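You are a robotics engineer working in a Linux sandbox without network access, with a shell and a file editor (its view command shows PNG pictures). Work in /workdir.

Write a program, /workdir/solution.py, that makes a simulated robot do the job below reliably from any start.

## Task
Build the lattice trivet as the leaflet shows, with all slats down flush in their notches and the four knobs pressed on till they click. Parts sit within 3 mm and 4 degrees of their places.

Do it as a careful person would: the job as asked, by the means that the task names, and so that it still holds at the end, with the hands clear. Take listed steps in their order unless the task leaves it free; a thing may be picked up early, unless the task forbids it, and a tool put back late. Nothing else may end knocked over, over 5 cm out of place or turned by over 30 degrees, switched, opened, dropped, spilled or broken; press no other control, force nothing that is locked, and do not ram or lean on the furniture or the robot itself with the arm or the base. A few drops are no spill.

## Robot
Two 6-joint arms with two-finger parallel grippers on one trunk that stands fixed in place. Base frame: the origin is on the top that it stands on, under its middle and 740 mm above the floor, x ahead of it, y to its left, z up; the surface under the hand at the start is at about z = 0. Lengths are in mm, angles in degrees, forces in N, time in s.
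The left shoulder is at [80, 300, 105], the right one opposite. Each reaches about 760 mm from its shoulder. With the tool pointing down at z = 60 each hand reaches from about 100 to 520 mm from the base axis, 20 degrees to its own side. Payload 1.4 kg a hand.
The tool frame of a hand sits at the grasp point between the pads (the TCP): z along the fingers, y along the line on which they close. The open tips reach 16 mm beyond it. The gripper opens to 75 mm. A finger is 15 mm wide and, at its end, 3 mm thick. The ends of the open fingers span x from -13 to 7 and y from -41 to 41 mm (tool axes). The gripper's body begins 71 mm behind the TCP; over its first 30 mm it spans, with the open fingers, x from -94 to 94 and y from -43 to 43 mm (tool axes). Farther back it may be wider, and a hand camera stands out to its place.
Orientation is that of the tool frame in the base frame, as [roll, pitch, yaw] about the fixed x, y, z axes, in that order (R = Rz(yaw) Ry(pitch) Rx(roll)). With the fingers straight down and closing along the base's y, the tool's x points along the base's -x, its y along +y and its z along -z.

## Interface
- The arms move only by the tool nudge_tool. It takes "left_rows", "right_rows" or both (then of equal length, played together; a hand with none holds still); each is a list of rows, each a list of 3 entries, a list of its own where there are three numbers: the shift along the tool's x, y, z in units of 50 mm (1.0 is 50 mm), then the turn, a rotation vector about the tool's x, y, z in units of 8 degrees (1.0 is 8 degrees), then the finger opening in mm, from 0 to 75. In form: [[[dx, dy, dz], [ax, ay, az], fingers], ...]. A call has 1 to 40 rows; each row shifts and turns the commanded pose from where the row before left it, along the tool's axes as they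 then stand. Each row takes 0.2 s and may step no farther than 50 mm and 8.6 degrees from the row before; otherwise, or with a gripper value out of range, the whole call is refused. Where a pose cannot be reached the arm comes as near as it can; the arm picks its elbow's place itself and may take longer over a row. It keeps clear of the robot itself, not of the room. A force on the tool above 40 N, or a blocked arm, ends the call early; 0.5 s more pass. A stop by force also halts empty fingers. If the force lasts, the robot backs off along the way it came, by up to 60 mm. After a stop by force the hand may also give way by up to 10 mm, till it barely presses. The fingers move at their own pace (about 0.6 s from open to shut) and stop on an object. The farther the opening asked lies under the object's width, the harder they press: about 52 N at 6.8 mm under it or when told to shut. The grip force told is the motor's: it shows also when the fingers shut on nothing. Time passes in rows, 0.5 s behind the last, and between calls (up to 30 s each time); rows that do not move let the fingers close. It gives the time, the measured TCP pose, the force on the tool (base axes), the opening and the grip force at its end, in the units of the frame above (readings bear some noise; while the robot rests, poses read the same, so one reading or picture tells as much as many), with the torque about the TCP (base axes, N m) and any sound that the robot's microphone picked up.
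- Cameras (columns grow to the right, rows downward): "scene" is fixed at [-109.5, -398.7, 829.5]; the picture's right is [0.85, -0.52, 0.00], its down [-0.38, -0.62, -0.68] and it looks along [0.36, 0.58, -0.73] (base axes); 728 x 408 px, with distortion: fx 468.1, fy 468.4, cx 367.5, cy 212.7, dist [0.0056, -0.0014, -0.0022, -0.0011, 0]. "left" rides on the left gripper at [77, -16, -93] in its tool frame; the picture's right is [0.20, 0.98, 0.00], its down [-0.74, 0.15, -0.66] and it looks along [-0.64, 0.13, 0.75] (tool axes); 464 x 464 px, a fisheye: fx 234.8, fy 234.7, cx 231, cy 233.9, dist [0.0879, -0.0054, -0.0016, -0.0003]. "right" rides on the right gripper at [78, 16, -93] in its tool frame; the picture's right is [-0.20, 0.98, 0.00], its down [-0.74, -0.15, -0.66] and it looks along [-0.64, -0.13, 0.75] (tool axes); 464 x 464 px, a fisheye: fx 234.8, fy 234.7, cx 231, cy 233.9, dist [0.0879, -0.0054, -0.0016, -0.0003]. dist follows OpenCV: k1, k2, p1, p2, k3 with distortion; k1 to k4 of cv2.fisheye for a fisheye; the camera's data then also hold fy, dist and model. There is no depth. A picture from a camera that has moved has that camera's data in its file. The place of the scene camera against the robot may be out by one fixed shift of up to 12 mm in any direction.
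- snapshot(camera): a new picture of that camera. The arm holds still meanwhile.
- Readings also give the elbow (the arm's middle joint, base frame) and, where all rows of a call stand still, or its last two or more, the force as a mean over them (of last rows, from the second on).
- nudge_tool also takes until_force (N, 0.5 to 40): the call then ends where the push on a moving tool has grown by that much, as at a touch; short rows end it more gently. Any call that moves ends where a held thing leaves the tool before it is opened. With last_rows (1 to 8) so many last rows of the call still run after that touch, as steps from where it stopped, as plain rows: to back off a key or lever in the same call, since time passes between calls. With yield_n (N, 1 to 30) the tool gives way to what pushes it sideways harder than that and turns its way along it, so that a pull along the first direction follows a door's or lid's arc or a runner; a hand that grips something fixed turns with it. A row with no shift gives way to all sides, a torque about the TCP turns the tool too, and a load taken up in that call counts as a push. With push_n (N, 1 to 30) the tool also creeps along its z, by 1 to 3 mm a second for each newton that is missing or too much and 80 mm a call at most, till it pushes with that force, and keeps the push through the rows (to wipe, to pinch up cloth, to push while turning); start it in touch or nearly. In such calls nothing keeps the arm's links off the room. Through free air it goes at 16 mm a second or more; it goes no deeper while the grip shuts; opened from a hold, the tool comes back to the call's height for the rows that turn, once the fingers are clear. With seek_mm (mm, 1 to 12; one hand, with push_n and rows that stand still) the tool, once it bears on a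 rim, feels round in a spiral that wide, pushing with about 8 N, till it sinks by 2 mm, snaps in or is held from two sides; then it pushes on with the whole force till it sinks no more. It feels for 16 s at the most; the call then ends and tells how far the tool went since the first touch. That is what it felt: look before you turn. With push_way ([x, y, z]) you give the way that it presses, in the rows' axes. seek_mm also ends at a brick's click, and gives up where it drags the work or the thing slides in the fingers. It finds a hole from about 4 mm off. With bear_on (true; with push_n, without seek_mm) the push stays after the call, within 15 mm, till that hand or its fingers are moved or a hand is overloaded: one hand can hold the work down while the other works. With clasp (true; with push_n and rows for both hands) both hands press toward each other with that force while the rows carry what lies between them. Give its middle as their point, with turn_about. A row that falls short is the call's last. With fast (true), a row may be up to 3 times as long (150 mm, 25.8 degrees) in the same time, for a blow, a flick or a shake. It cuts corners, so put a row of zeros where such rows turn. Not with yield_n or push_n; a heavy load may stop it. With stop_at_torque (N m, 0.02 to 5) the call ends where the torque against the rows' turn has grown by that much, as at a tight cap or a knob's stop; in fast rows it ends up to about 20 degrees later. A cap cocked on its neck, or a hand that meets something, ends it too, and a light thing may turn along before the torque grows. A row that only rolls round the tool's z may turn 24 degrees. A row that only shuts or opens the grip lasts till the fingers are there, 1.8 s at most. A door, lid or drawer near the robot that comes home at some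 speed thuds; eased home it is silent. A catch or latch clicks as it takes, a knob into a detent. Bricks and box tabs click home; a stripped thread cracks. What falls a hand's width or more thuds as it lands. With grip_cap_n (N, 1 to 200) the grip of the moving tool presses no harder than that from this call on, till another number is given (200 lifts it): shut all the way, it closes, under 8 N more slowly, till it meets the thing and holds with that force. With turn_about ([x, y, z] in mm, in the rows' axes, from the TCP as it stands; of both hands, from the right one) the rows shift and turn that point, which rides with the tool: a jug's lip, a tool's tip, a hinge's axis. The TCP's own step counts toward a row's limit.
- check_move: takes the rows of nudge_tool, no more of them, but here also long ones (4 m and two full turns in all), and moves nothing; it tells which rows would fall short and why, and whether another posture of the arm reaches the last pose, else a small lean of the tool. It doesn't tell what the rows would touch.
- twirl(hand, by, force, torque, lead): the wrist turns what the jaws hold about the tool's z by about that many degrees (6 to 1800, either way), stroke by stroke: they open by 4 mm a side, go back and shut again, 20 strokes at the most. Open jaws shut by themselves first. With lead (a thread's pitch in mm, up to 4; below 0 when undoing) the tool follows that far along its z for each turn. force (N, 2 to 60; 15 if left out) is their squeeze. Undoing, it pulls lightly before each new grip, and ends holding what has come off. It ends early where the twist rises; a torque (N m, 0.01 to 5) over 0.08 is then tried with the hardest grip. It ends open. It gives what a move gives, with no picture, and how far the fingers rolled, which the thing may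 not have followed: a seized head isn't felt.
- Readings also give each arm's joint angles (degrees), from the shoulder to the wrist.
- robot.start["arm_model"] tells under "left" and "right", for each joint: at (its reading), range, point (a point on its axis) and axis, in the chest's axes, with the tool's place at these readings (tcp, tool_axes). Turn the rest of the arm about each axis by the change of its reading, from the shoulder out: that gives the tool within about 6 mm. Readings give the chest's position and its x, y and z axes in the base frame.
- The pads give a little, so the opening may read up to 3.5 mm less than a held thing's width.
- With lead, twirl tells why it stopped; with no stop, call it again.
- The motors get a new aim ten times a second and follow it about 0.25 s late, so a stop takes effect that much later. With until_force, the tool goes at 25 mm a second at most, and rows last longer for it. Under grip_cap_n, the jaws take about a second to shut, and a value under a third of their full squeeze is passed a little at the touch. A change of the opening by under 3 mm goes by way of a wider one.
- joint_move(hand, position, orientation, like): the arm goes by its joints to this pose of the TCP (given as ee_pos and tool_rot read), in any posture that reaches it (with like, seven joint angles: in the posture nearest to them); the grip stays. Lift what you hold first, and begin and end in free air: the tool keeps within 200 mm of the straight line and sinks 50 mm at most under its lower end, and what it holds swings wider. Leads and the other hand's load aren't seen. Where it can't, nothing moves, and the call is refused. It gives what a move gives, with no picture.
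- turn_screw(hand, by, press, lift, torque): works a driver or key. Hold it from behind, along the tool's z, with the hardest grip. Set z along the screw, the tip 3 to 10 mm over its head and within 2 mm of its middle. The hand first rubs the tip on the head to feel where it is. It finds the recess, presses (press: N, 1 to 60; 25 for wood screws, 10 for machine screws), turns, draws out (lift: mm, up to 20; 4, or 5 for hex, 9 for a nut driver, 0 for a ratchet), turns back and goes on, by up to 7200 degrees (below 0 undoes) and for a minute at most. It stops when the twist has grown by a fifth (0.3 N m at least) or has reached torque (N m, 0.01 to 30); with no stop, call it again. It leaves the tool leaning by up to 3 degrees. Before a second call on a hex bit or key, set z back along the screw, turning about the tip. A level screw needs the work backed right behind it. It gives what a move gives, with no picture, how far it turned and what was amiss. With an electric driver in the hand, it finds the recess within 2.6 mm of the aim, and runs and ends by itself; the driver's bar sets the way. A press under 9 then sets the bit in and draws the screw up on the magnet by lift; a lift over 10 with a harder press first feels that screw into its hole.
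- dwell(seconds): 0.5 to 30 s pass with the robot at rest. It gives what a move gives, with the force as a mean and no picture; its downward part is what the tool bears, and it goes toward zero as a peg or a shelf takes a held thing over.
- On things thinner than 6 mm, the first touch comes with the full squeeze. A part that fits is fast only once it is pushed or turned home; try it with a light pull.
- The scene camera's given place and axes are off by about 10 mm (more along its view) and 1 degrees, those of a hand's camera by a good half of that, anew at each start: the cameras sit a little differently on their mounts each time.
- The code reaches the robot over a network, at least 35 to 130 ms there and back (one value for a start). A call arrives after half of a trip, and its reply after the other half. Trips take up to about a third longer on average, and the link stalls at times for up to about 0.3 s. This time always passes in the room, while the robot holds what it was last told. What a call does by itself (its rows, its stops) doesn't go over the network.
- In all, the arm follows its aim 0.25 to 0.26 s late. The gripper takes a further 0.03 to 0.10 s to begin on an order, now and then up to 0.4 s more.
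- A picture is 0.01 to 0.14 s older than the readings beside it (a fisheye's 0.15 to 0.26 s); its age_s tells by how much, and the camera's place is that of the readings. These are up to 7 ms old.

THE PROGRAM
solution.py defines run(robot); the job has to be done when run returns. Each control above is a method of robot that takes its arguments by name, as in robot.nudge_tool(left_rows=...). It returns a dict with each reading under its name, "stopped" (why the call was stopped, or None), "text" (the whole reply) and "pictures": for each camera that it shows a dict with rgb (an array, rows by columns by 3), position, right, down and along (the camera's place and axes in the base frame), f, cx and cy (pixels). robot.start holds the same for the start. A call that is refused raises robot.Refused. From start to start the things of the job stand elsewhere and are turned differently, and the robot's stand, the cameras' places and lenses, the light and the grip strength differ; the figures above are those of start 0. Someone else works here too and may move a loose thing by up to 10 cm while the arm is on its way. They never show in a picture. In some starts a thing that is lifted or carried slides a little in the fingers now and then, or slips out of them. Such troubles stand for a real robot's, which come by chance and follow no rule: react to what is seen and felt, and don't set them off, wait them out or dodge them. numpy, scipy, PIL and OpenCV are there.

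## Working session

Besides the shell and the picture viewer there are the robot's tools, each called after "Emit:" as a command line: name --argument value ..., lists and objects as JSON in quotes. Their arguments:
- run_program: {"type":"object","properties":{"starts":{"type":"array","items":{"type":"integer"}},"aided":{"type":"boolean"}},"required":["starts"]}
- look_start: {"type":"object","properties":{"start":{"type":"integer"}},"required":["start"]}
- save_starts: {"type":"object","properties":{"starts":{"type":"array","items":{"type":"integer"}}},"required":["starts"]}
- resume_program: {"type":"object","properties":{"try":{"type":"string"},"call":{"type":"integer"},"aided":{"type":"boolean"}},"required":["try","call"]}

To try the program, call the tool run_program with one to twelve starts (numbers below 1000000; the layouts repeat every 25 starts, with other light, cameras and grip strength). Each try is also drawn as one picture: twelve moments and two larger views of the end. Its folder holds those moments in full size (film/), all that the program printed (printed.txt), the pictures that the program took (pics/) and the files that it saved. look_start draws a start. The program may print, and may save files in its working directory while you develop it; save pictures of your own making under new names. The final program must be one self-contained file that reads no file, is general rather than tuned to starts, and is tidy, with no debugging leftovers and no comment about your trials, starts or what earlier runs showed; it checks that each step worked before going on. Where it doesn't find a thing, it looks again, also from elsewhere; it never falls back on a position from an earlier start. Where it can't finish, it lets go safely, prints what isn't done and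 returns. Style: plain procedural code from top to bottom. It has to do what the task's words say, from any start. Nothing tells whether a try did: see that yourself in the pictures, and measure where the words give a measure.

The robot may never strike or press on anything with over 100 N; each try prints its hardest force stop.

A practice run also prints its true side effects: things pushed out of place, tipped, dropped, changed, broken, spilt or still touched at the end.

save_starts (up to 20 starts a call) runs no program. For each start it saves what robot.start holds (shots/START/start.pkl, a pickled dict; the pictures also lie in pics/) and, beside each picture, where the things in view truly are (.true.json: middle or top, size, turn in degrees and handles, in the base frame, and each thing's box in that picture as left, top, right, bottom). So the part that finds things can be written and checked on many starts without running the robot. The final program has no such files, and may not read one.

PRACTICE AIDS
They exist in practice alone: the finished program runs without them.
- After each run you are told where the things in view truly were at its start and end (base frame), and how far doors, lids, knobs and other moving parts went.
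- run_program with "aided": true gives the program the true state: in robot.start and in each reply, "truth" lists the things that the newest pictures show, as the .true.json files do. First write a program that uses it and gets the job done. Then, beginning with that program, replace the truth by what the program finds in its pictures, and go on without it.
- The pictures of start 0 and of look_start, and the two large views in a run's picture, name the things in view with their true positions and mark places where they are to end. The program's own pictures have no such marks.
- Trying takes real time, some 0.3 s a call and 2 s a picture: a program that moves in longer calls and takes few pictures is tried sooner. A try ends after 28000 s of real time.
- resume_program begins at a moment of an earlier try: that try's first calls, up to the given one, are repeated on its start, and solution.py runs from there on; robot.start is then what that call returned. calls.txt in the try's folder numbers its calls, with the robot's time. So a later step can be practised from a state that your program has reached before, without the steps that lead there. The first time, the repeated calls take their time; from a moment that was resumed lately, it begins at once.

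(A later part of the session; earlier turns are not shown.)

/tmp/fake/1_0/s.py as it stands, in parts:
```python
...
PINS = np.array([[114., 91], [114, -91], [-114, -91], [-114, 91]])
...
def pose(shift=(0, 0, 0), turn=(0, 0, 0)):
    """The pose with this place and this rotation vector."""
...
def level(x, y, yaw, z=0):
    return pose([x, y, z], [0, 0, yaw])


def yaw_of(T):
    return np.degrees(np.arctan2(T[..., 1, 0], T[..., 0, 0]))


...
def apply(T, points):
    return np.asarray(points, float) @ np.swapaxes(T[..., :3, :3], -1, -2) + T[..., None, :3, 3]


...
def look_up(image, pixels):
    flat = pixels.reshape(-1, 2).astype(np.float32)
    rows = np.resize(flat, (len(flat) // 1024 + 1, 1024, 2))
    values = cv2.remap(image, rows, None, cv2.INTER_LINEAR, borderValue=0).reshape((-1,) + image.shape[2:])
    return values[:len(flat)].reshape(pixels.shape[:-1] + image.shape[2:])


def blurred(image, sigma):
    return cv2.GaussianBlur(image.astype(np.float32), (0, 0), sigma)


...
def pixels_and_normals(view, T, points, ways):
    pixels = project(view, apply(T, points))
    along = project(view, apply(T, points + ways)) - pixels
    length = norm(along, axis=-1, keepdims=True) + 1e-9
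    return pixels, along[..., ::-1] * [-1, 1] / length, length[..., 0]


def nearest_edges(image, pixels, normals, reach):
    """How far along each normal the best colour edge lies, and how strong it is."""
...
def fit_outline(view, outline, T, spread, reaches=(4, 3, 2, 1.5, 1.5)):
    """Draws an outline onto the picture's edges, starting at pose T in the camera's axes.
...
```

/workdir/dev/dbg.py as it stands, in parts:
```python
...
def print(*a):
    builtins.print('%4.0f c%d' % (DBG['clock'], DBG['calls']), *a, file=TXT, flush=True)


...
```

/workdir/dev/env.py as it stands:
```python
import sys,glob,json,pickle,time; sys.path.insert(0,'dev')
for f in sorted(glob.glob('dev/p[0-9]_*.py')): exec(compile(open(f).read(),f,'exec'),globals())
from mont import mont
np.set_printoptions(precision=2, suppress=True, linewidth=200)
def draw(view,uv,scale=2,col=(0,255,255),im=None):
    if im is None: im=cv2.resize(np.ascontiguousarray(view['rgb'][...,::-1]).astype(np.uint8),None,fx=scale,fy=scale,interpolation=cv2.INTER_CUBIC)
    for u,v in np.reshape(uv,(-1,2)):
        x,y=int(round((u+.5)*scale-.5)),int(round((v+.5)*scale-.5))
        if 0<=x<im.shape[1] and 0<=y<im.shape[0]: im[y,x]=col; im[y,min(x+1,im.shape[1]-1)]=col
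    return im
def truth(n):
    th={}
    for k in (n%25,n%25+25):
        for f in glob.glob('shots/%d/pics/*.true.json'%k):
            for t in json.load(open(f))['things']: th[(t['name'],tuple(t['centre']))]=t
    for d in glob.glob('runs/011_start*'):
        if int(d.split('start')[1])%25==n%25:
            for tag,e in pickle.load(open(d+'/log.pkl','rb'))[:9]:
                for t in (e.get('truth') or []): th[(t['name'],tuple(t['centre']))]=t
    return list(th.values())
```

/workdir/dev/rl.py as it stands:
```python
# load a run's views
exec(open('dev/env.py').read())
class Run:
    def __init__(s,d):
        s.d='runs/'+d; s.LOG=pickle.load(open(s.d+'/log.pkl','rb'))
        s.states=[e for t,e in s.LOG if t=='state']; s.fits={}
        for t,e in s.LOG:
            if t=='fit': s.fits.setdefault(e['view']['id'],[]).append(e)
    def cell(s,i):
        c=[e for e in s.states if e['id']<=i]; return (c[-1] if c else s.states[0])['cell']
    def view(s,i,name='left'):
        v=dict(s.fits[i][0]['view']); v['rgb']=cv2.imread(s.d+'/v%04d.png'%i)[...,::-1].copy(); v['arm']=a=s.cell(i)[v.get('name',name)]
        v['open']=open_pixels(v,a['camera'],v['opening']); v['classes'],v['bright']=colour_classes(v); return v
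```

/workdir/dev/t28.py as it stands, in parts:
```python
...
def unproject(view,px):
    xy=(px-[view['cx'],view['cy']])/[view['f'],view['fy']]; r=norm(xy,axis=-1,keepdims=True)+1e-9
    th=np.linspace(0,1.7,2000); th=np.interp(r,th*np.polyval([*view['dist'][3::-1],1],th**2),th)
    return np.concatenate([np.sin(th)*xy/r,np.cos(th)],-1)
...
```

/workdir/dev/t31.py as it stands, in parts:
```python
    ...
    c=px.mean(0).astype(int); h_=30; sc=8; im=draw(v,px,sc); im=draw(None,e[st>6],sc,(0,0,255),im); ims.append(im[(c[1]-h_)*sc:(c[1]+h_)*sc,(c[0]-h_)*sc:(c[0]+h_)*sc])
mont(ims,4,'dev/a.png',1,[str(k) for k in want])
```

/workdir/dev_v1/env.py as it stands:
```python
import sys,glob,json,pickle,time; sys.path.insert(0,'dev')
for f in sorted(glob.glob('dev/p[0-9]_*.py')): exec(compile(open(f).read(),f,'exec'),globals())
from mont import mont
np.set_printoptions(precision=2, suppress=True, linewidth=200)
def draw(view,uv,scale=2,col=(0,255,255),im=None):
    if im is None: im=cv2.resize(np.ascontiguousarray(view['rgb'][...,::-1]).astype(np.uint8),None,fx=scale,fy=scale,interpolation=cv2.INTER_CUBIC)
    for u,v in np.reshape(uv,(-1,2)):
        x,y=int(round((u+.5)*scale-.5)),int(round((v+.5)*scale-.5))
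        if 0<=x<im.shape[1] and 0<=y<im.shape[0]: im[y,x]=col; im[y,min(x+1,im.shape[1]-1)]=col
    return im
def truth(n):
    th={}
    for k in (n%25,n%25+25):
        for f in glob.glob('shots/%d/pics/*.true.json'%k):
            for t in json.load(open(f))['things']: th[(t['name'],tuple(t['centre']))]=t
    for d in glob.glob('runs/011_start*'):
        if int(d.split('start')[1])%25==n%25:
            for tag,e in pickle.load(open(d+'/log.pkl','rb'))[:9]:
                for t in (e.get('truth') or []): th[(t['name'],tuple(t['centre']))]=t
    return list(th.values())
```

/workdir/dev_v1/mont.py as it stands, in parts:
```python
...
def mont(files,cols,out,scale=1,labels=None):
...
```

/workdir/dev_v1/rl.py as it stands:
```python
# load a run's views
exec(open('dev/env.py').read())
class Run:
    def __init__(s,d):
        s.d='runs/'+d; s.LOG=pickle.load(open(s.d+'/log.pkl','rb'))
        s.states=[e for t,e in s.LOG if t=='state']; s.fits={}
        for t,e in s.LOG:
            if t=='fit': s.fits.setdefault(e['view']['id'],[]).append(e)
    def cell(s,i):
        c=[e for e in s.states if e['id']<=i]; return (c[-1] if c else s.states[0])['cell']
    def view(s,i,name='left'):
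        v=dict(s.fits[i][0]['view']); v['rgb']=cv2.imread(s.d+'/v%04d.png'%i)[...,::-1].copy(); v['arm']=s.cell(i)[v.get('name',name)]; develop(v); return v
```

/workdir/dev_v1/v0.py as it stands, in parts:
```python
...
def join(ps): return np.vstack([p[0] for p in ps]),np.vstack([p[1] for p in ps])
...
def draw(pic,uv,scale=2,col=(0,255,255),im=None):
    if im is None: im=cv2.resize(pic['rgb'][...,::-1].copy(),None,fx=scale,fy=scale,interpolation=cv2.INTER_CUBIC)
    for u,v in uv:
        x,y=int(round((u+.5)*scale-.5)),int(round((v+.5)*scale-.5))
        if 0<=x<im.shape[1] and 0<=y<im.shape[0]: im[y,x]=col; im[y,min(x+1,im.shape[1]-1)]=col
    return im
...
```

```bash
cd /workdir; for s in 2 13; do echo == $s; grep -B14 -A10 "RAW.*seek" runs/015_start$s/log.txt | grep -v "fit v" | sed 's/right_ee_pos.*right_elbow//' | cut -c1-900; done; for s in 13 20; do echo == $s;  sed -n '36,86p' runs/015_start$s/log.txt | grep -v "fit v"| cut -c1-170; done
```

```text
== 2
 770 c427   MISS [-0.22  0.32 12.55 -0.01 -0.17  0.01] frame (359,181,48) load [ 6.3   0.14 18.09 -0.18 15.21 -0.22]
 774 c428    move 7 z45 miss [ 0.39 -0.14  0.45 -0.11 -0.05 -0.01] F [2.3, -1.3, 2.6] w 19.8
 774 c428   HEIGHT 0.4
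 774 c429   MISS [-0.42  0.2   0.84  0.03 -0.23  0.04] frame (359,181,48) load [ 6.28  0.15 18.08 -0.18 15.21 -0.22]
 786 c430    KEYS {'stopped in row 3 (left hand)': 'it sank and bears again, or is held from two sides; the commanded pose is now th', 'the left tool went since the first touch': '[0.0, -0.3, -0.6]'}
 786 c430    STOP stopped in row 3 (left hand): it sank and bears again, or is held from two sides; the commanded pose is now the measured one
 786 c430    TEXT ['stopped in row 3 (left hand): it sank and bears again, or is held from two sides; the commanded pose is now the measured one']
 786 c430    RAW {'push_n': 25, 'seek_mm': 3, 'push_way': [np.float64(-0.26172517254298605), np.float64(0.0008530763573710761), np.float64(0.9651420653551853)]} clock: 785.6 | left_ee_pos: [488.8, 206.3, 44.2] | left_tool_rot: [-177.6, -18.8, 65.1] | left_contact_force: [-0.8, -0.6, 2.8] | left_mean force: [-0.93, -2.62, 9.87] | left_ft_torque: [-0.04, 0.04, 0.01] | left_grip_width: 19.8 | left_finger_force: 52.2 | left_joint angles: [24.8, 40.2, 0.0, 73.9, 68.4, 108.8, -89.3] | left_elbow: [232.8, 219.7, 309.0] | : [-52.0, -299.0, 333.1] | left joints allow a turn about the tool's z of: [20.0, -210.0] | the left tool went since the first touch: [0.0, -0.3, -0.6] | chest position: [0.1, 0.0, 105.0] | chest axes: [[1.0, 0.0, 0.0001], [0.0, 1.0, 0.0], [-0.0001, 0.0, 1.0]] | stopped in row 3 (left hand): it sank and bears again, or is held from two sides; the commanded pose is now the measu
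 786 c431   MISS [-0.97  0.52 -0.43  0.38  3.15 -1.04] frame (360,181,48) load [ 6.18  0.09 18.49 -0.18 15.21 -0.22]
 788 c432    KEYS {'heard': 'snap'}
 788 c432    TEXT ['heard: snap']
 788 c432    RAW {} clock: 788.1 | left_ee_pos: [489.1, 205.9, 44.6] | left_tool_rot: [-177.7, -18.8, 65.0] | left_contact_force: [1.6, -1.0, 0.5] | left_mean force: [1.47, -0.98, 0.83] | left_ft_torque: [0.07, 0.03, 0.02] | left_grip_width: 37.7 | left_finger_force: 0.1 | left_joint angles: [24.9, 40.1, 0.0, 73.9, 68.3, 108.8, -89.3] | left_elbow: [232.8, 219.7, 309.0] | : [-52.0, -299.0, 333.1] | left joints allow a turn about the tool's z of: [20.0, -210.0] | chest position: [0.1, 0.0, 105.0] | chest axes: [[1.0, 0.0, 0.0], [0.0, 1.0, 0.0], [0.0, 0.0, 1.0]] | heard: snap
 790 c433    RAW {} clock: 789.6 | left_ee_pos: [490.1, 203.9, 85.0] | left_tool_rot: [-176.8, -18.9, 64.7] | left_contact_force: [-2.8, 1.5, -2.5] | left_ft_torque: [0.03, -0.06, -0.05] | left_grip_width: 37.7 | left_finger_force: 0.1 | left_joint angles: [25.1, 40.5, 0.0, 64.2, 78.6, 108.8, -89.1] | left_elbow: [232.0, 220.2, 308.8] | : [-52.0, -299.0, 333.1] | left joints allow a turn about the tool's z of: [20.0, -50.0] | chest position: [0.1, 0.0, 105.0] | chest axes: [[1.0, 0.0, 0.0], [0.0, 1.0, 0.0], [0.0, 0.0, 1.0]]
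== 13
 266 c131   MISS [ 0.7   0.13 11.28 -0.07  0.    0.05] frame (340,199,53) load [ 6.51 -0.18 24.49 -0.19 -9.97 -0.09]
 270 c132    move 7 z51 miss [ 2.23  0.07 -1.92 -0.2  -0.48  0.03] F [-2.1, 0.7, -0.2] w 18.1
 270 c132   HEIGHT -2.0
 270 c133   MISS [ 2.    0.01 -1.07 -0.12 -0.47  0.05] frame (340,199,53) load [ 6.86 -0.13 23.97 -0.19 -9.97 -0.09]
 274 c134    KEYS {'stopped in row 3 (left hand)': 'it sank and bears again, or is held from two sides; the commanded pose is now th', 'the left tool went since the first touch': '[0.2, 0.0, -0.7]'}
 274 c134    STOP stopped in row 3 (left hand): it sank and bears again, or is held from two sides; the commanded pose is now the measured one
 274 c134    TEXT ['heard: snap', 'stopped in row 3 (left hand): it sank and bears again, or is held from two sides; the commanded pose is now the measured one']
 274 c134    RAW {'push_n': 25, 'seek_mm': 3, 'push_way': [np.float64(0.18066207150958477), np.float64(-0.0017849707978787955), np.float64(0.9835436084877562)]} clock: 274.2 | left_ee_pos: [486.2, 226.7, 44.2] | left_tool_rot: [-177.3, 10.6, 176.1] | left_contact_force: [0.6, 1.1, 3.7] | left_mean force: [2.5, 0.03, 8.05] | left_ft_torque: [-0.05, 0.04, 0.01] | left_grip_width: 18.1 | left_finger_force: 55.9 | left_joint angles: [8.6, 37.2, 0.0, 72.7, 59.3, 88.2, 4.6] | left_elbow: [238.2, 272.0, 314.9] | : [-56.5, -304.2, 331.0] | left joints allow a turn about the tool's z of: [120.0, -110.0] | the left tool went since the first touch: [0.2, 0.0, -0.7] | chest position: [-0.0, -0.0, 104.9] | chest axes: [[1.0, -0.0001, 0.0001], [0.0001, 1.0, 0.0], [-0.0001, 0.0, 1.0]] | heard: snap | stopped in row 3 (left hand): it sank and bears again, or is held from two sides; the commanded pose is
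 274 c135   MISS [ 2.46  0.17 -5.52 -0.19 -1.21  0.12] frame (340,198,53) load [ 6.97 -0.15 23.79 -0.19 -9.97 -0.09]
 276 c136    RAW {} clock: 276.3 | left_ee_pos: [486.3, 227.1, 44.9] | left_tool_rot: [-177.3, 10.7, 176.2] | left_contact_force: [1.8, -0.1, 0.3] | left_mean force: [1.02, -0.03, 0.84] | left_ft_torque: [0.02, 0.01, 0.01] | left_grip_width: 38.4 | left_finger_force: 0.1 | left_joint angles: [8.5, 37.1, 0.0, 72.7, 59.3, 88.2, 4.6] | left_elbow: [238.5, 271.9, 312.4] | : [-56.5, -304.2, 331.0] | left joints allow a turn about the tool's z of: [120.0, -110.0] | chest position: [-0.0, -0.0, 104.9] | chest axes: [[1.0, 0.0, 0.0], [0.0, 1.0, 0.0], [0.0, 0.0, 1.0]]
 278 c137    RAW {} clock: 277.9 | left_ee_pos: [487.7, 227.9, 85.0] | left_tool_rot: [-177.3, 10.7, 176.3] | left_contact_force: [-3.1, 1.4, -2.0] | left_ft_torque: [0.01, -0.08, 0.02] | left_grip_width: 38.4 | left_finger_force: 0.1 | left_joint angles: [8.4, 37.2, 0.0, 63.4, 68.5, 88.2, 4.6] | left_elbow: [238.5, 274.7, 317.2] | : [-56.5, -304.2, 331.0] | left joints allow a turn about the tool's z of: [120.0, -110.0] | chest position: [-0.0, -0.0, 104.9] | chest axes: [[1.0, 0.0, 0.0], [0.0, 1.0, 0.0], [0.0, 0.0, 1.0]]
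== 13
  87 c39    move 10 z71 miss [-1.52  1.53 -2.48 -0.2   0.43  0.02] F [-1.2, 0.6, -0.2] w 19.7
  87 c39 TAKEN knob 19.7 [-3.44 -0.   14.47  0.   -0.99  0.1 ]
  92 c41    move 18 z86 miss [-0.77  1.2  -2.89  0.01  0.24 -0.09] F [0.1, 0.3, -0.7] w 19.7
  93 c43   MISS [-7.8  -0.63 27.33 -0.63  0.09 -0.18] frame (336,199,53) load [ 8.12 -0.47 27.47  0.01 10.99  0.1 ]
  97 c44    move 7 z69 miss [ 0.52  0.6  -2.68  0.23  0.05  0.05] F [1.3, 0.2, -0.4] w 19.7
  97 c45   MISS [ 0.96  0.05 10.08  0.11 -0.18  0.06] frame (336,199,53) load [ 8.06 -0.44 27.48  0.01 10.99  0.1 ]
 100 c46    move 7 z69 miss [ 0.37  0.22 -2.09  0.15  0.25  0.02] F [0.0, 0.7, -0.3] w 19.7
 100 c47   MISS [ 0.52  0.06 11.07  0.31 -0.08  0.11] frame (336,199,53) load [ 8.04 -0.47 27.51  0.01 10.99  0.1 ]
 104 c48    move 7 z56 miss [ 0.06  0.39 -1.69  0.13  0.39  0.19] F [0.7, 0.3, 0.0] w 19.7
 104 c48   HEIGHT -1.7
 104 c49   MISS [ 0.08  0.26 -1.49  0.51  0.2   0.08] frame (336,199,53) load [ 8.   -0.43 27.42  0.01 10.99  0.1 ]
 107 c50    move 3 z48 miss [ 1.25  0.81  4.83 -0.04  0.06  0.39] F [2.8, 2.4, 4.8] w 19.7
 107 c50   HEIGHT -3.2
 108 c51    KEYS {'heard': 'snap'}
 108 c51    TEXT ['heard: snap']
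 108 c51    move 3 z40 miss [ 0.9   1.58  6.7   0.08 -0.48  0.47] F [0.8, 2.2, 3.1] w 19.7
 108 c51   HEIGHT -9.3
 110 c52    move 3 z32 miss [ 1.6   1.94 13.99  0.06 -0.7   0.41] F [2.9, 4.2, 11.3] w 19.7
 110 c52   HEIGHT -10.1
 112 c53    move 3 z24 miss [ 1.48  2.18 21.63 -0.35 -1.12  0.54] F [4.4, 3.4, 14.1] w 19.7
 112 c53   HEIGHT -10.4
 115 c54    move 7 z44 miss [ 1.96  1.42  3.59 -0.16 -1.02  0.2 ] F [-2.9, 0.2, 0.2] w 19.7
 115 c55   MISS [ 0.62 -0.09 -2.38 -1.07 -0.24  0.48] frame (337,199,53) load [ 9.63  0.13 20.74  0.01 10.99  0.1 ]
 119 c57    move 3 z70 miss [ 1.05  1.15 -0.32 -0.49  0.14  0.13] F [2.1, 1.1, 1.5] w 37.5
 119 c58       colour knob 0.56 seen 1.00
 119 c58 PLACED knob [ 0.14 -0.04 -1.81  0.    0.   -0.  ]
 119 c58 BUILT knob
== 20
  90 c39    move 9 z71 miss [-2.21  1.02 -4.77 -0.51  0.86  0.23] F [-1.8, -0.4, -1.0] w 20.7
  90 c39 TAKEN knob 20.7 [-1.47 -0.13 10.56  0.58 -0.61  0.49]
  93 c41    move 9 z82 miss [-1.82 -0.54 -5.01 -0.19  1.06 -0.01] F [1.2, 0.5, -1.5] w 20.7
  94 c43   MISS [-6.23  1.43 25.12  0.48  0.13  0.03] frame (387,163,45) load [ 7.53  0.13 24.99  0.64 15.61  0.41]
  98 c44    move 7 z65 miss [-0.85  0.42 -0.64 -0.13 -0.06  0.09] F [-2.0, -0.9, -0.4] w 20.7
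  98 c45   MISS [-0.27  0.59 12.82 -0.12  0.06  0.13] frame (387,163,45) load [ 7.79  0.16 24.6   0.64 15.61  0.41]
 102 c46    move 7 z51 miss [-0.03  0.21  0.26 -0.09 -0.2   0.16] F [-0.7, 0.2, -0.6] w 20.7
 102 c46   HEIGHT 0.3
 102 c47   MISS [-0.05  0.22  1.22 -0.23  0.    0.11] frame (387,163,45) load [ 7.93 -0.1  24.18  0.64 15.61  0.41]
 105 c48    move 3 z42 miss [ 0.67  0.82  5.97 -0.58 -0.65  0.66] F [0.2, 0.1, 2.1] w 20.7
 105 c48   HEIGHT -2.0
 107 c49    KEYS {'heard': 'snap'}
 107 c49    TEXT ['heard: snap']
 107 c49    move 3 z34 miss [ 1.16  1.25 10.25 -0.57 -0.56  0.63] F [0.7, 1.4, 4.8] w 20.7
 107 c49   HEIGHT -5.7
 109 c50    move 3 z26 miss [ 1.34  1.37 17.72 -0.99 -0.7   0.79] F [1.6, 2.9, 9.9] w 20.7
 109 c50   HEIGHT -6.1
 111 c51    move 3 z18 miss [ 1.14  1.38 24.88 -1.61 -0.93  1.29] F [1.3, 5.5, 11.1] w 20.7
 111 c51   HEIGHT -6.9
 114 c52    move 9 z42 miss [-0.43  0.71  2.95 -0.76 -0.44  0.8 ] F [-1.9, 0.4, -1.1] w 20.7
 114 c53   MISS [ 1.98  0.06 -7.88 -0.72  0.82  0.92] frame (386,163,45) load [ 6.6  -0.34 27.12  0.64 15.61  0.41]
 118 c55    move 3 z69 miss [-0.32  0.39 -1.52 -0.86  0.52  0.71] F [0.6, 1.5, -1.0] w 38.5
 118 c56       colour knob 0.69 seen 1.00
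 118 c56 PLACED knob [ 0.06 -0.07 -2.47  0.    0.   -0.  ]
 118 c56 BUILT knob
 118 c56 PLAN knob left (600,150,-54) x1/l-40 cost 48 False cpu 0.8
 128 c58    move 31 z85 miss [ 1.27  0.3   1.49  0.04 -0.21 -0.07] F [3.0, -1.2, 0.2] w 38.5
 128 c59    parts l(670,282,45)0.74 l(322,440,75)0.68 l(412,388,42)0.61 l(530,430,45)0.53 p(180,-5,135)0.97 p(230,12,132)0.81 p(122,-10,128)0.78 r(160,-135,138)0.87 r(162
 128 c59 PLAN knob left (600,150,-54) x1/l-40 cost 47 False cpu 0.7
 128 c59       colour knob 0.97 seen 1.00
```

```bash
cd /workdir; export OMP_NUM_THREADS=1 OPENBLAS_NUM_THREADS=1; cat > dev/t32.py <<'E'
exec(open('dev/rl.py').read())
for d in sorted(glob.glob('runs/015_start*')):
    R=Run(d[5:]); out=[]; fr=[]
    for i,es in R.fits.items():
        e=es[0]
        if len(es)==1 and 100<len(e['pts'])<900 and 20<e['view']['opening']<40 and e['share']>.6:
            W=e['view']['pose']@e['T']; eye=e['view']['pose'][:3,3]
            near=apply(W,[[np.clip(apply(inv(W),[eye])[0,0],-100,100),0,0]])[0]
            if eye[2]<165: out.append('(%.0f,%.0f)%.1f'%(*near[:2],near[2]))
        e=es[-1]
        if len(es)==4 and len(es[0]['pts'])==72 and e['share']>.6:
            W=e['view']['pose']@e['T']; k=(e['view']['pose']@es[0]['T'])[:3,3]; p=min(apply(W,np.c_[PINS,[0]*4]),key=lambda p:norm(p[:2]-k[:2])); fr.append(p)
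    fr=np.array(fr); print(d[9:],' '.join(out))
    if len(fr):
        for key in {tuple((p[:2]/100).round()) for p in fr}:
            m=np.array([tuple((p[:2]/100).round())==key for p in fr]); print('      pin',fr[m,:2].mean(0).round(),'z %.1f +- %.1f n%d'%(fr[m,2].mean(),fr[m,2].std(),m.sum()))
E
python3 dev/t32.py
```

```text
start0 (150,443)0.7 (109,403)1.3 (109,403)1.6 (273,451)-4.4 (274,448)-4.9 (293,462)-1.4 (294,467)-2.3 (168,5)-0.2 (170,5)-0.1 (154,-28)0.8 (157,-81)1.2 (157,-81)1.9 (170,48)-0.7 (170,47)-0.1 (280,-151)0.8
      pin [163. 347.] z 1.8 +- 0.5 n25
      pin [346. 330.] z -0.9 +- 0.2 n6
start1 (307,459)-1.1 (540,309)-4.2 (192,446)0.2 (192,446)0.1 (159,37)1.0 (142,100)0.8 (40,70)1.5 (158,138)0.4 (102,-102)0.4 (98,-100)2.7
      pin [474. 204.] z -2.5 +- 0.6 n6
      pin [349. 339.] z -2.5 +- 1.1 n3
      pin [351. 339.] z -2.1 +- 0.0 n1
start10 (269,327)-1.0 (269,328)-1.4 (301,339)-1.6 (301,339)-2.1 (226,350)-0.0 (226,347)-0.9 (148,331)0.4 (148,331)0.4 (162,-89)1.0 (205,-127)-1.9 (207,-127)-1.5 (314,-182)-2.6 (310,-182)-2.7 (162,-88)-1.4 (162,-88)-0.6 (124,-35)-0.5 (227,-230)-2.7 (283,-34)0.5 (283,-35)0.4
      pin [125. 225.] z 1.9 +- 0.2 n10
      pin [161.  -0.] z 2.0 +- 0.5 n14
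      pin [303. 256.] z -0.3 +- 1.1 n13
start13 (462,355)-0.8 (463,355)-1.5 (435,403)-1.4 (480,323)-0.8 (481,323)-1.5 (122,49)0.4 (46,72)3.3
      pin [349.  51.] z 2.5 +- 0.3 n2
      pin [332. 345.] z 0.5 +- 0.4 n5
      pin [349.  50.] z 2.7 +- 0.0 n1
      pin [482. 235.] z -0.8 +- 1.8 n12
start2 (340,416)-0.9 (443,371)-1.4 (444,371)-1.5 (524,316)-1.9 (524,316)-1.7 (260,429)-3.3 (257,429)-0.3 (418,454)-1.2 (418,454)-1.3 (119,71)1.8 (149,79)0.7 (75,45)1.3 (184,122)-0.0 (91,-21)1.4
      pin [502. 205.] z -1.2 +- 0.5 n15
      pin [367. 326.] z -0.7 +- 0.2 n10
start20 (337,318)-1.3 (297,344)-0.9 (456,356)-4.7 (601,213)-2.0 (602,214)-1.1 (273,358)-0.6 (163,87)1.5 (109,65)3.6 (61,70)4.2 (105,196)0.1
      pin [372.  16.] z 0.6 +- 0.9 n8
      pin [242. 145.] z 1.4 +- 0.6 n6
      pin [403. 308.] z -1.5 +- 0.2 n4
start21 (264,324)0.8 (326,320)-0.2 (147,318)1.6 (223,463)0.0 (230,347)-0.3
start23 (412,376)-3.2 (412,376)-2.5 (433,342)-3.4 (433,342)-3.5 (290,362)-1.5 (291,362)-1.4 (136,101)2.1 (69,103)3.4 (136,154)0.2 (56,-93)1.9 (57,-94)2.2
      pin [297.  50.] z 0.5 +- 0.1 n3
      pin [473. 196.] z -2.6 +- 1.3 n16
      pin [298.  49.] z 0.4 +- 0.3 n9
      pin [357. 338.] z -1.4 +- 0.1 n3
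start3 (288,429)-0.7 (243,429)0.7 (182,459)3.3 (175,-28)-1.0 (188,46)-1.5
      pin [332. 106.] z -1.8 +- 0.8 n5
      pin [330. 337.] z -0.9 +- 0.5 n17
      pin [149. 327.] z 5.1 +- 0.2 n4
      pin [151.  96.] z 3.9 +- 0.4 n5
start5 (247,354)-0.6 (246,348)-2.5 (316,336)-1.2 (316,330)-2.2 (189,343)-0.8 (189,339)-2.6 (127,381)0.5 (156,-91)-0.1 (156,-91)1.4 (117,-131)-0.3 (117,-131)2.5 (342,-171)-0.0 (140,-33)0.2 (139,-33)0.1 (281,-246)-3.2 (163,-46)-0.1 (161,-46)1.1
      pin [379.  30.] z -1.2 +- 0.9 n14
      pin [198.   4.] z 1.2 +- 1.0 n4
start7 (325,423)-0.2 (325,422)-0.9 (276,431)0.0 (276,425)-0.5 (239,7)0.1 (170,-23)0.4
      pin [349. 130.] z -0.3 +- 0.4 n17
      pin [169.  98.] z 1.9 +- 0.1 n4
start8 (258,367)0.5 (304,376)-0.7 (349,371)-2.3 (179,361)-1.1 (178,-23)0.5 (187,-72)1.1 (195,-105)4.0 (123,21)0.2 (195,-16)2.0
      pin [196. 301.] z 1.9 +- 0.1 n9
      pin [376. 279.] z -1.3 +- 0.1 n4
```

```bash
cd /workdir; export OMP_NUM_THREADS=1 OPENBLAS_NUM_THREADS=1; cat > dev/t33.py <<'E'
__name__='x'; exec(open('dev/t28.py').read())
def egg(eye,R=10.7,A=13,Z=9,n=72):
    S=np.array([R,R,A]); sight=(eye-[0,0,Z])/S; ahead,sine=sight/norm(sight),1/norm(sight)
    across=np.cross(ahead,[0,1,0]); across/=norm(across); a=np.linspace(0,2*np.pi,n,endpoint=False)[:,None]
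    sp=np.cos(a)*across+np.sin(a)*np.cross(ahead,across); U=sp*np.sqrt(1-sine**2)+ahead*sine; N=U/S; w=np.cross(ahead,sp)*S
    return U*S+[0,0,Z],w/norm(w,axis=1)[:,None],N/norm(N,axis=1)[:,None]
def planes(v,T,keep):
    eye=inv(T)[:3,3]; pts,ways,N=egg(eye)
    px,nm,_=pixels_and_normals(v,T,pts,ways); off,st=nearest_edges(blurred(v['rgb'],.6),px,nm,2); e=px+nm*off[:,None]
    ok=(look_up(v['open'],px)>.99)&(st>keep)&(pts[:,2]>.5)
    ray=unproject(v,e)@T[:3,:3]; n2=np.cross(ray,ways); n2/=norm(n2,axis=1)[:,None]; n2*=np.sign((n2*N).sum(1))[:,None]
    return n2[ok],(n2@eye)[ok]
if __name__=='x':
  obs=[]
  for x in [x for x in pickle.load(open('/tmp/knobs.pkl','rb')) if x['tilt']==0]:
    v=x['view']; W=v['pose']@x['T']; e=v['pose'][:3,3]; c=W[:3,3]+[0,0,11]; z0=2.5-(norm(c[:2]-[60,300 if c[1]>-200 else -300])-110)/300*4.5
    c=e+(c-e)*(e[2]-10-z0)/(e[2]-c[2]); T=inv(v['pose'])@pose(c-[0,0,10])
    def up(e):
        p,w,N=egg(e); return p[N[:,2]>-.15],w[N[:,2]>-.15]
    T,h,s=fit_outline(v,up,T,[3,3,.01,.001,.001,.001])
    n,h=planes(v,T,22)
    if len(n)>25 and e[2]<160: obs.append((n,h,[9,9,.8],x['run'],x['id'],inv(T)[:3,3]))
  for d,i in [('1',367),('13',58),('13',140),('2',436),('20',56),('3',58)]:
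    R=Run('015_start'+d); v=R.view(i); fr=max([e for e in R.fits[i] if len(e['pts'])>100],key=lambda e:e['hits']); kn=[e for e in R.fits[i] if len(e['pts'])<100][0]
    P=min([fr['T']@level(x,y,0,28) for x,y in PINS],key=lambda P:norm(P[:3,3]-kn['T'][:3,3]))
    obs.append((*planes(v,P,15),[.25,.25,.25],d,i,inv(P)[:3,3]))
  print(len(obs))
  def res(x):
    R,A,Z=x[:3]; out=[]
    for (n,h,sp,*_),p in zip(obs,x[3:].reshape(-1,3)): out+=[(h-n@(p+[0,0,Z])-norm(n*[R,R,A],axis=1))/.3,p/sp]
    return np.concatenate(out+[[(A+Z-22)/.3]])
  b=least_squares(res,np.r_[10.7,13,9,np.zeros(3*len(obs))],loss='cauchy',f_scale=.7); print(b.x[:3]); P=b.x[3:].reshape(-1,3); print(P[:-6,2]); print(P[-6:])
  R,A,Z=b.x[:3]; el=np.concatenate([np.degrees(np.arcsin(o[0][:,2])) for o in obs]); r=np.concatenate([h-n@(p+[0,0,Z])-norm(n*[R,R,A],axis=1) for (n,h,*_),p in zip(obs,P)])
  for lo in range(-60,80,10):
    m=(el>=lo)&(el<lo+10)
    if m.any(): print(lo,m.sum(),np.percentile(r[m],[25,50,75]))
E
python3 dev/t33.py
```

```text
77
[ 9.64 11.88 20.6 ]
[-0.17 -2.18 -0.39 -1.9  -2.01  1.84  2.5  -1.74  2.88 -2.82 -3.37 -4.56  1.48 -3.9   1.29 -2.77  0.83 -4.73  1.41  0.08  2.72 -1.67  0.52  2.14  0.02  1.04 -0.26  3.16  0.35  3.1   1.73 -2.16  4.19
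  4.2   0.07 -0.55 -3.71 -2.79  3.79 -0.16 -1.01 -2.69 -0.72  0.05  1.06 -6.56 -0.21 -4.6   3.32  1.41 -0.07 -1.71 -1.76  0.39 -1.12  0.13 -1.97  0.26 -0.72  2.55  0.5   0.08 -0.16 -0.04  0.24 -0.24
  0.02  0.39 -1.7  -0.79 -0.6 ]
[[ 4.21  2.02  3.09]
 [-4.23 -1.21  0.03]
 [-6.35  7.37  1.38]
 [ 3.41  1.37  3.77]
 [-1.72 -1.77 -2.67]
 [-3.45 -7.81  3.01]]
-40 58 [-0.16 -0.1   0.02]
-30 443 [-0.24 -0.04  0.06]
-20 477 [-0.08  0.03  0.12]
-10 481 [-0.03  0.06  0.16]
0 499 [-0.11 -0.02  0.05]
10 602 [-0.15 -0.06  0.03]
20 651 [-0.08 -0.01  0.06]
30 660 [-0.04  0.02  0.08]
40 175 [-0.01  0.04  0.12]
50 82 [-0.13 -0.02  0.04]
60 46 [-0.11 -0.06  0.01]
70 6 [-0.05  0.02  0.04]
```

```bash
cd /workdir; export OMP_NUM_THREADS=1 OPENBLAS_NUM_THREADS=1; python3 - <<'E'
import re
s=open('dev/t33.py').read()
s=s.replace("out+=[(h-n@(p+[0,0,Z])-norm(n*[R,R,A],axis=1))/.3,p/sp]","out+=[np.arctan((h-n@(p+[0,0,Z])-norm(n*[R,R,A],axis=1))/.3)*.5,p/sp]").replace(",loss='cauchy',f_scale=.7","")
open('dev/t33.py','w').write(s)
E
python3 dev/t33.py
```

```text
77
[10.66 13.23  9.09]
[-0.08 -0.1  -0.65 -0.49  0.08  0.12  0.49 -0.02  0.41 -0.14 -0.24 -0.61 -0.17 -0.34 -0.13 -0.39 -0.44 -0.41  0.19 -0.    0.41  0.19  0.45  0.26  0.11  0.4   0.17  0.47  0.78  0.49  0.55  0.79  0.27
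  0.3   0.02  0.49  0.92  0.32  0.1   0.31  0.24  0.24  0.12  0.22  0.32 -0.59 -0.13 -0.24  0.11  0.12  0.44 -0.51 -0.45 -0.26 -0.15 -0.49 -0.38 -0.37  0.04  0.03  0.3   0.13 -0.18  0.13 -0.11  0.06
 -0.35  0.26 -0.52 -0.28 -0.12]
[[ 0.26 -0.45  0.02]
 [ 0.01  0.04 -0.03]
 [-0.12  0.06 -0.06]
 [ 0.1  -0.42  0.03]
 [-0.14 -0.01 -0.07]
 [-0.07  0.1   0.09]]
-40 58 [-0.12  0.03  0.16]
-30 443 [-0.49 -0.15  0.05]
-20 477 [-0.14  0.03  0.12]
-10 481 [-0.05  0.07  0.22]
0 499 [-0.12 -0.    0.1 ]
10 602 [-0.16 -0.05  0.04]
20 651 [-0.09 -0.01  0.07]
30 660 [-0.08  0.01  0.08]
40 175 [-0.02  0.06  0.16]
50 82 [-0.1   0.02  0.13]
60 46 [-0.09  0.03  0.15]
70 6 [-0.07 -0.04  0.11]
```

```bash
cd /workdir; export OMP_NUM_THREADS=1 OPENBLAS_NUM_THREADS=1; cat > dev/t34.py <<'E'
__name__='y'; exec(open('dev/t33.py').read().replace("__name__='x'; ","").replace('A=13,','A=13.1,'))
ims=[];names=[]
for d in sorted(glob.glob('runs/015_start*')):
    R=Run(d[5:]); tr={e['id']:e['things'] for t,e in R.LOG if t=='truth'}
    for i,es in R.fits.items():
        if len(es)>=4 and len(es[0]['pts'])==72 and es[0]['view']['opening']<30:
            v=R.view(i); fr=max([e for e in es if len(e['pts'])>100],key=lambda e:e['hits']); W=v['pose']@es[0]['T']
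            ks=[x for x in tr.get(i,[]) if 'knob' in x['name'] and x['centre'][2]>35]
            if not ks: continue
            k=min(ks,key=lambda x:norm(np.array(x['centre'][:2])-W[:2,3]))
            if k['centre'][2]>48 or k['tilt']>10 or norm(np.array(k['centre'][:2])-W[:2,3])>25: continue
            P=min([fr['T']@level(x,y,0,28) for x,y in PINS],key=lambda P:norm(P[:3,3]-es[0]['T'][:3,3]))
            tool=inv(v['arm']['camera']); P=P@level(0,0,yaw_of(inv(P)@tool))
            z=k['centre'][2]-39; eye=inv(P)[:3,3]; c=(inv(P)@es[0]['T'])[:3,3]+[0,0,11]; c=eye+(c-eye)*(eye[2]-10-z)/(eye[2]-c[2]); T0=P@pose(c-[0,0,10])
            T,h,s=fit_outline(v,lambda e:egg(e)[:2],T0,[3,1,.01,.001,.001,.001])
            H=v['arm']['camera']@T; tips=apply(inv(T)@tool,[[7,0,16],[-3.9,0,16]])[:,2]
            print(d[14:],i,'z',z,'tilt',k['tilt'],'off',(inv(P)@T)[:2,3],'h %d s %.2f'%(h,s),'ring in tool',apply(H,[[0,0,9]])[0],'tips',tips,'w',v['opening'])
            if z<2: T=P@pose([0,0,z])
            pts,ways,N=egg(inv(T)[:3,3]); px,nm,_=pixels_and_normals(v,T,pts,ways)
            c=px.mean(0).astype(int); h_=32; sc=6; im=draw(v,px,sc); ims.append(im[(c[1]-h_)*sc:(c[1]+h_)*sc,(c[0]-h_)*sc:(c[0]+h_)*sc]); names.append('%s:%d z%d'%(d[14:],i,z))
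o=sorted(range(len(ims)),key=lambda j:int(names[j].split('z')[1]))[:20]
mont([ims[j] for j in o],5,'dev/a.png',1,[names[j] for j in o])
E
python3 dev/t34.py
```

```text
0 279 z 8.0 tilt 1 off [ 4.47 -0.77] h 34 s 0.94 ring in tool [ 0.08 -0.14  8.72] tips [3.08 1.13] w 20.2
0 355 z 8.0 tilt 1 off [6.42 0.02] h 22 s 0.63 ring in tool [ 1.64 -0.1   9.23] tips [2.31 2.15] w 19.8
0 386 z 9.0 tilt 2 off [ 2.42 -0.16] h 39 s 0.95 ring in tool [ 9.37 -0.19  7.92] tips [0.98 1.22] w 19.0
1 330 z 8.0 tilt 2 off [5.4  0.61] h 33 s 1.00 ring in tool [0.13 0.09 8.89] tips [1.97 1.84] w 20.0
1 336 z 9.0 tilt 3 off [2.59 0.76] h 27 s 0.77 ring in tool [-1.94  0.31 11.49] tips [4.33 4.53] w 20.0
1 355 z 9.0 tilt 1 off [ 0.01 -0.29] h 29 s 0.81 ring in tool [ 3.8   0.02 11.74] tips [5.79 2.79] w 20.4
1 359 z 1.0 tilt 1 off [-0.3  -0.51] h 35 s 0.97 ring in tool [ 3.91  0.02 11.42] tips [5.46 2.44] w 20.4
1 361 z 1.0 tilt 1 off [ 0.27 -0.91] h 34 s 0.94 ring in tool [ 4.27  0.02 10.93] tips [5.08 1.56] w 20.4
10 339 z 8.0 tilt 4 off [2.64 1.01] h 27 s 0.75 ring in tool [ 6.47 -0.39  7.96] tips [0.97 0.84] w 20.0
10 425 z 0.0 tilt 1 off [-12.92  -4.93] h 20 s 0.57 ring in tool [-2.73  1.22  8.18] tips [1.93 1.11] w 19.9
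10 427 z 1.0 tilt 2 off [-12.21  -5.62] h 22 s 0.67 ring in tool [-2.51  1.25  8.06] tips [1.7  0.97] w 19.9
10 429 z 8.0 tilt 1 off [-6.99 -1.01] h 24 s 0.73 ring in tool [-1.81  0.03  7.64] tips [1.32 0.5 ] w 19.9
10 431 z 8.0 tilt 1 off [-4.82 -2.01] h 22 s 0.67 ring in tool [-1.71 -0.04  7.44] tips [1.2  0.29] w 19.9
10 433 z 8.0 tilt 1 off [-4.6  -1.28] h 21 s 0.66 ring in tool [-1.7  -0.03  7.58] tips [1.32 0.42] w 19.9
10 435 z 8.0 tilt 1 off [-4.46 -0.93] h 17 s 0.53 ring in tool [-1.48 -0.15  7.25] tips [0.98 0.07] w 19.9
10 439 z 8.0 tilt 1 off [-5.36 -2.67] h 22 s 0.69 ring in tool [-1.8   0.07  7.51] tips [1.28 0.37] w 19.9
10 441 z 8.0 tilt 1 off [-5.84 -1.63] h 22 s 0.69 ring in tool [-1.67 -0.03  7.35] tips [1.11 0.19] w 19.9
10 443 z 8.0 tilt 1 off [-3.58 -1.91] h 21 s 0.66 ring in tool [-1.81  0.01  7.59] tips [1.36 0.45] w 19.9
10 445 z 8.0 tilt 1 off [-4.46 -2.01] h 18 s 0.56 ring in tool [-1.75  0.02  7.54] tips [1.33 0.39] w 19.9
10 447 z 8.0 tilt 1 off [-3.84 -1.88] h 21 s 0.66 ring in tool [-1.71 -0.05  7.48] tips [1.27 0.33] w 19.9
13 49 z 8.0 tilt 2 off [2.44 0.76] h 41 s 0.95 ring in tool [ 8.68 -0.41 10.79] tips [3.57 1.45] w 19.7
13 55 z 1.0 tilt 0 off [0.35 0.15] h 34 s 0.79 ring in tool [ 8.76 -0.4  10.22] tips [2.99 0.95] w 19.7
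13 91 z 9.0 tilt 1 off [5.11 0.4 ] h 35 s 0.97 ring in tool [ 5.66 -0.25  7.72] tips [0.61 2.45] w 19.9
13 133 z 5.0 tilt 1 off [0.79 0.36] h 38 s 0.90 ring in tool [10.92 -0.26  7.07] tips [0.93 2.9 ] w 18.1
13 135 z 0.0 tilt 1 off [-0.05 -0.01] h 35 s 0.83 ring in tool [10.54 -0.05  7.51] tips [1.36 3.47] w 18.1
13 165 z 0.0 tilt 1 off [-88.51  72.01] h 14 s 0.19 ring in tool [-91.58  21.13 126.44] tips [1.44 9.93] w 20.6
13 167 z 3.0 tilt 0 off [360.4  137.31] h 0 s 0.00 ring in tool [ 188.62  -41.02 -225.08] tips [1.2  9.74] w 20.6
13 169 z 4.0 tilt 0 off [ -27.36 -125.01] h 26 s 0.53 ring in tool [-9.74  5.   24.1 ] tips [0.91 9.46] w 20.6
2 343 z 8.0 tilt 1 off [-4.17 -0.66] h 28 s 0.76 ring in tool [-3.24  0.07 10.49] tips [1.21 3.81] w 20.4
2 345 z 8.0 tilt 1 off [-5.73 -0.71] h 25 s 0.68 ring in tool [-3.05  0.01 10.47] tips [1.23 3.83] w 20.4
2 347 z 8.0 tilt 1 off [-5.94 -0.41] h 25 s 0.69 ring in tool [-2.8  -0.26 10.29] tips [1.04 3.74] w 20.4
2 351 z 9.0 tilt 1 off [-5.24 -0.88] h 28 s 0.78 ring in tool [-2.88 -0.27 10.43] tips [1.16 3.85] w 20.4
2 353 z 8.0 tilt 1 off [-5.97 -0.83] h 25 s 0.69 ring in tool [-2.76 -0.29 10.29] tips [1.04 3.76] w 20.4
2 429 z 1.0 tilt 1 off [-0.06 -0.25] h 32 s 0.94 ring in tool [ 3.21 -0.07 10.12] tips [4.29 1.48] w 19.8
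2 431 z 1.0 tilt 2 off [ 0.37 -0.43] h 33 s 0.97 ring in tool [ 3.8  -0.11  9.4 ] tips [3.74 0.31] w 19.8
20 47 z 6.0 tilt 0 off [ 1.04 -0.11] h 34 s 0.81 ring in tool [ 5.81 -0.16 12.41] tips [5.87 2.93] w 20.7
20 53 z 1.0 tilt 0 off [-0.18 -0.01] h 21 s 0.51 ring in tool [ 5.84  0.04 11.26] tips [4.78 1.7 ] w 20.7
20 130 z 8.0 tilt 0 off [5.6  0.73] h 31 s 0.84 ring in tool [6.14 0.01 7.84] tips [0.81 2.56] w 19.5
20 189 z 8.0 tilt 1 off [4.44 0.98] h 35 s 0.97 ring in tool [ 4.03 -0.23  7.34] tips [0.36 0.27] w 20.6
23 307 z 7.0 tilt 1 off [1.85 0.21] h 32 s 0.94 ring in tool [0.52 0.02 8.56] tips [1.51 1.6 ] w 20.2
3 49 z 6.0 tilt 1 off [0.38 0.56] h 22 s 0.63 ring in tool [-1.97 -0.01  7.85] tips [0.9  0.84] w 20.5
3 55 z 2.0 tilt 0 off [1.28 0.41] h 32 s 0.97 ring in tool [-0.99 -0.32  6.05] tips [-1.01 -0.93] w 20.4
3 72 z 8.0 tilt 3 off [-3.99 -1.27] h 32 s 0.94 ring in tool [-0.97  0.    8.19] tips [1.24 1.18] w 20.6
3 74 z 8.0 tilt 3 off [-3.71 -1.13] h 30 s 0.88 ring in tool [-0.84 -0.04  8.  ] tips [1.04 0.99] w 20.6
3 78 z 8.0 tilt 3 off [-3.69 -1.17] h 29 s 0.85 ring in tool [-0.9  0.   8.1] tips [1.11 1.1 ] w 20.6
5 304 z 9.0 tilt 3 off [5.62 2.33] h 29 s 0.83 ring in tool [ 3.76 -0.26  8.05] tips [1.06 1.  ] w 20.4
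5 331 z 1.0 tilt 1 off [ 0.21 -0.34] h 31 s 0.89 ring in tool [-0.03  0.07  8.27] tips [1.38 1.21] w 20.3
5 360 z 8.0 tilt 5 off [ 4.69 -0.92] h 26 s 0.67 ring in tool [ 6.35 -0.06  8.51] tips [1.58 0.92] w 19.9
5 381 z 8.0 tilt 2 off [3.27 0.94] h 23 s 0.66 ring in tool [ 1.95 -0.21  8.23] tips [1.27 1.17] w 20.6
7 47 z 8.0 tilt 2 off [4.55 0.9 ] h 31 s 0.89 ring in tool [ 3.64 -0.25  8.31] tips [1.3  1.32] w 20.6
7 112 z 8.0 tilt 3 off [3.69 1.14] h 30 s 0.91 ring in tool [ 2.54 -0.34  7.41] tips [0.36 0.49] w 20.1
7 133 z 8.0 tilt 3 off [3.65 0.46] h 33 s 0.97 ring in tool [ 1.19 -0.24  7.88] tips [0.92 0.85] w 20.6
7 139 z 8.0 tilt 4 off [3.26 0.81] h 32 s 0.97 ring in tool [ 1.31 -0.34  7.53] tips [0.45 0.62] w 20.6
8 404 z 8.0 tilt 1 off [ 4.32 -0.72] h 31 s 0.91 ring in tool [0.37 0.01 8.17] tips [1.26 1.11] w 20.1
8 431 z 8.0 tilt 2 off [ 4.62 -0.34] h 31 s 0.91 ring in tool [ 2.48 -0.02  8.22] tips [1.25 1.17] w 20.0
```

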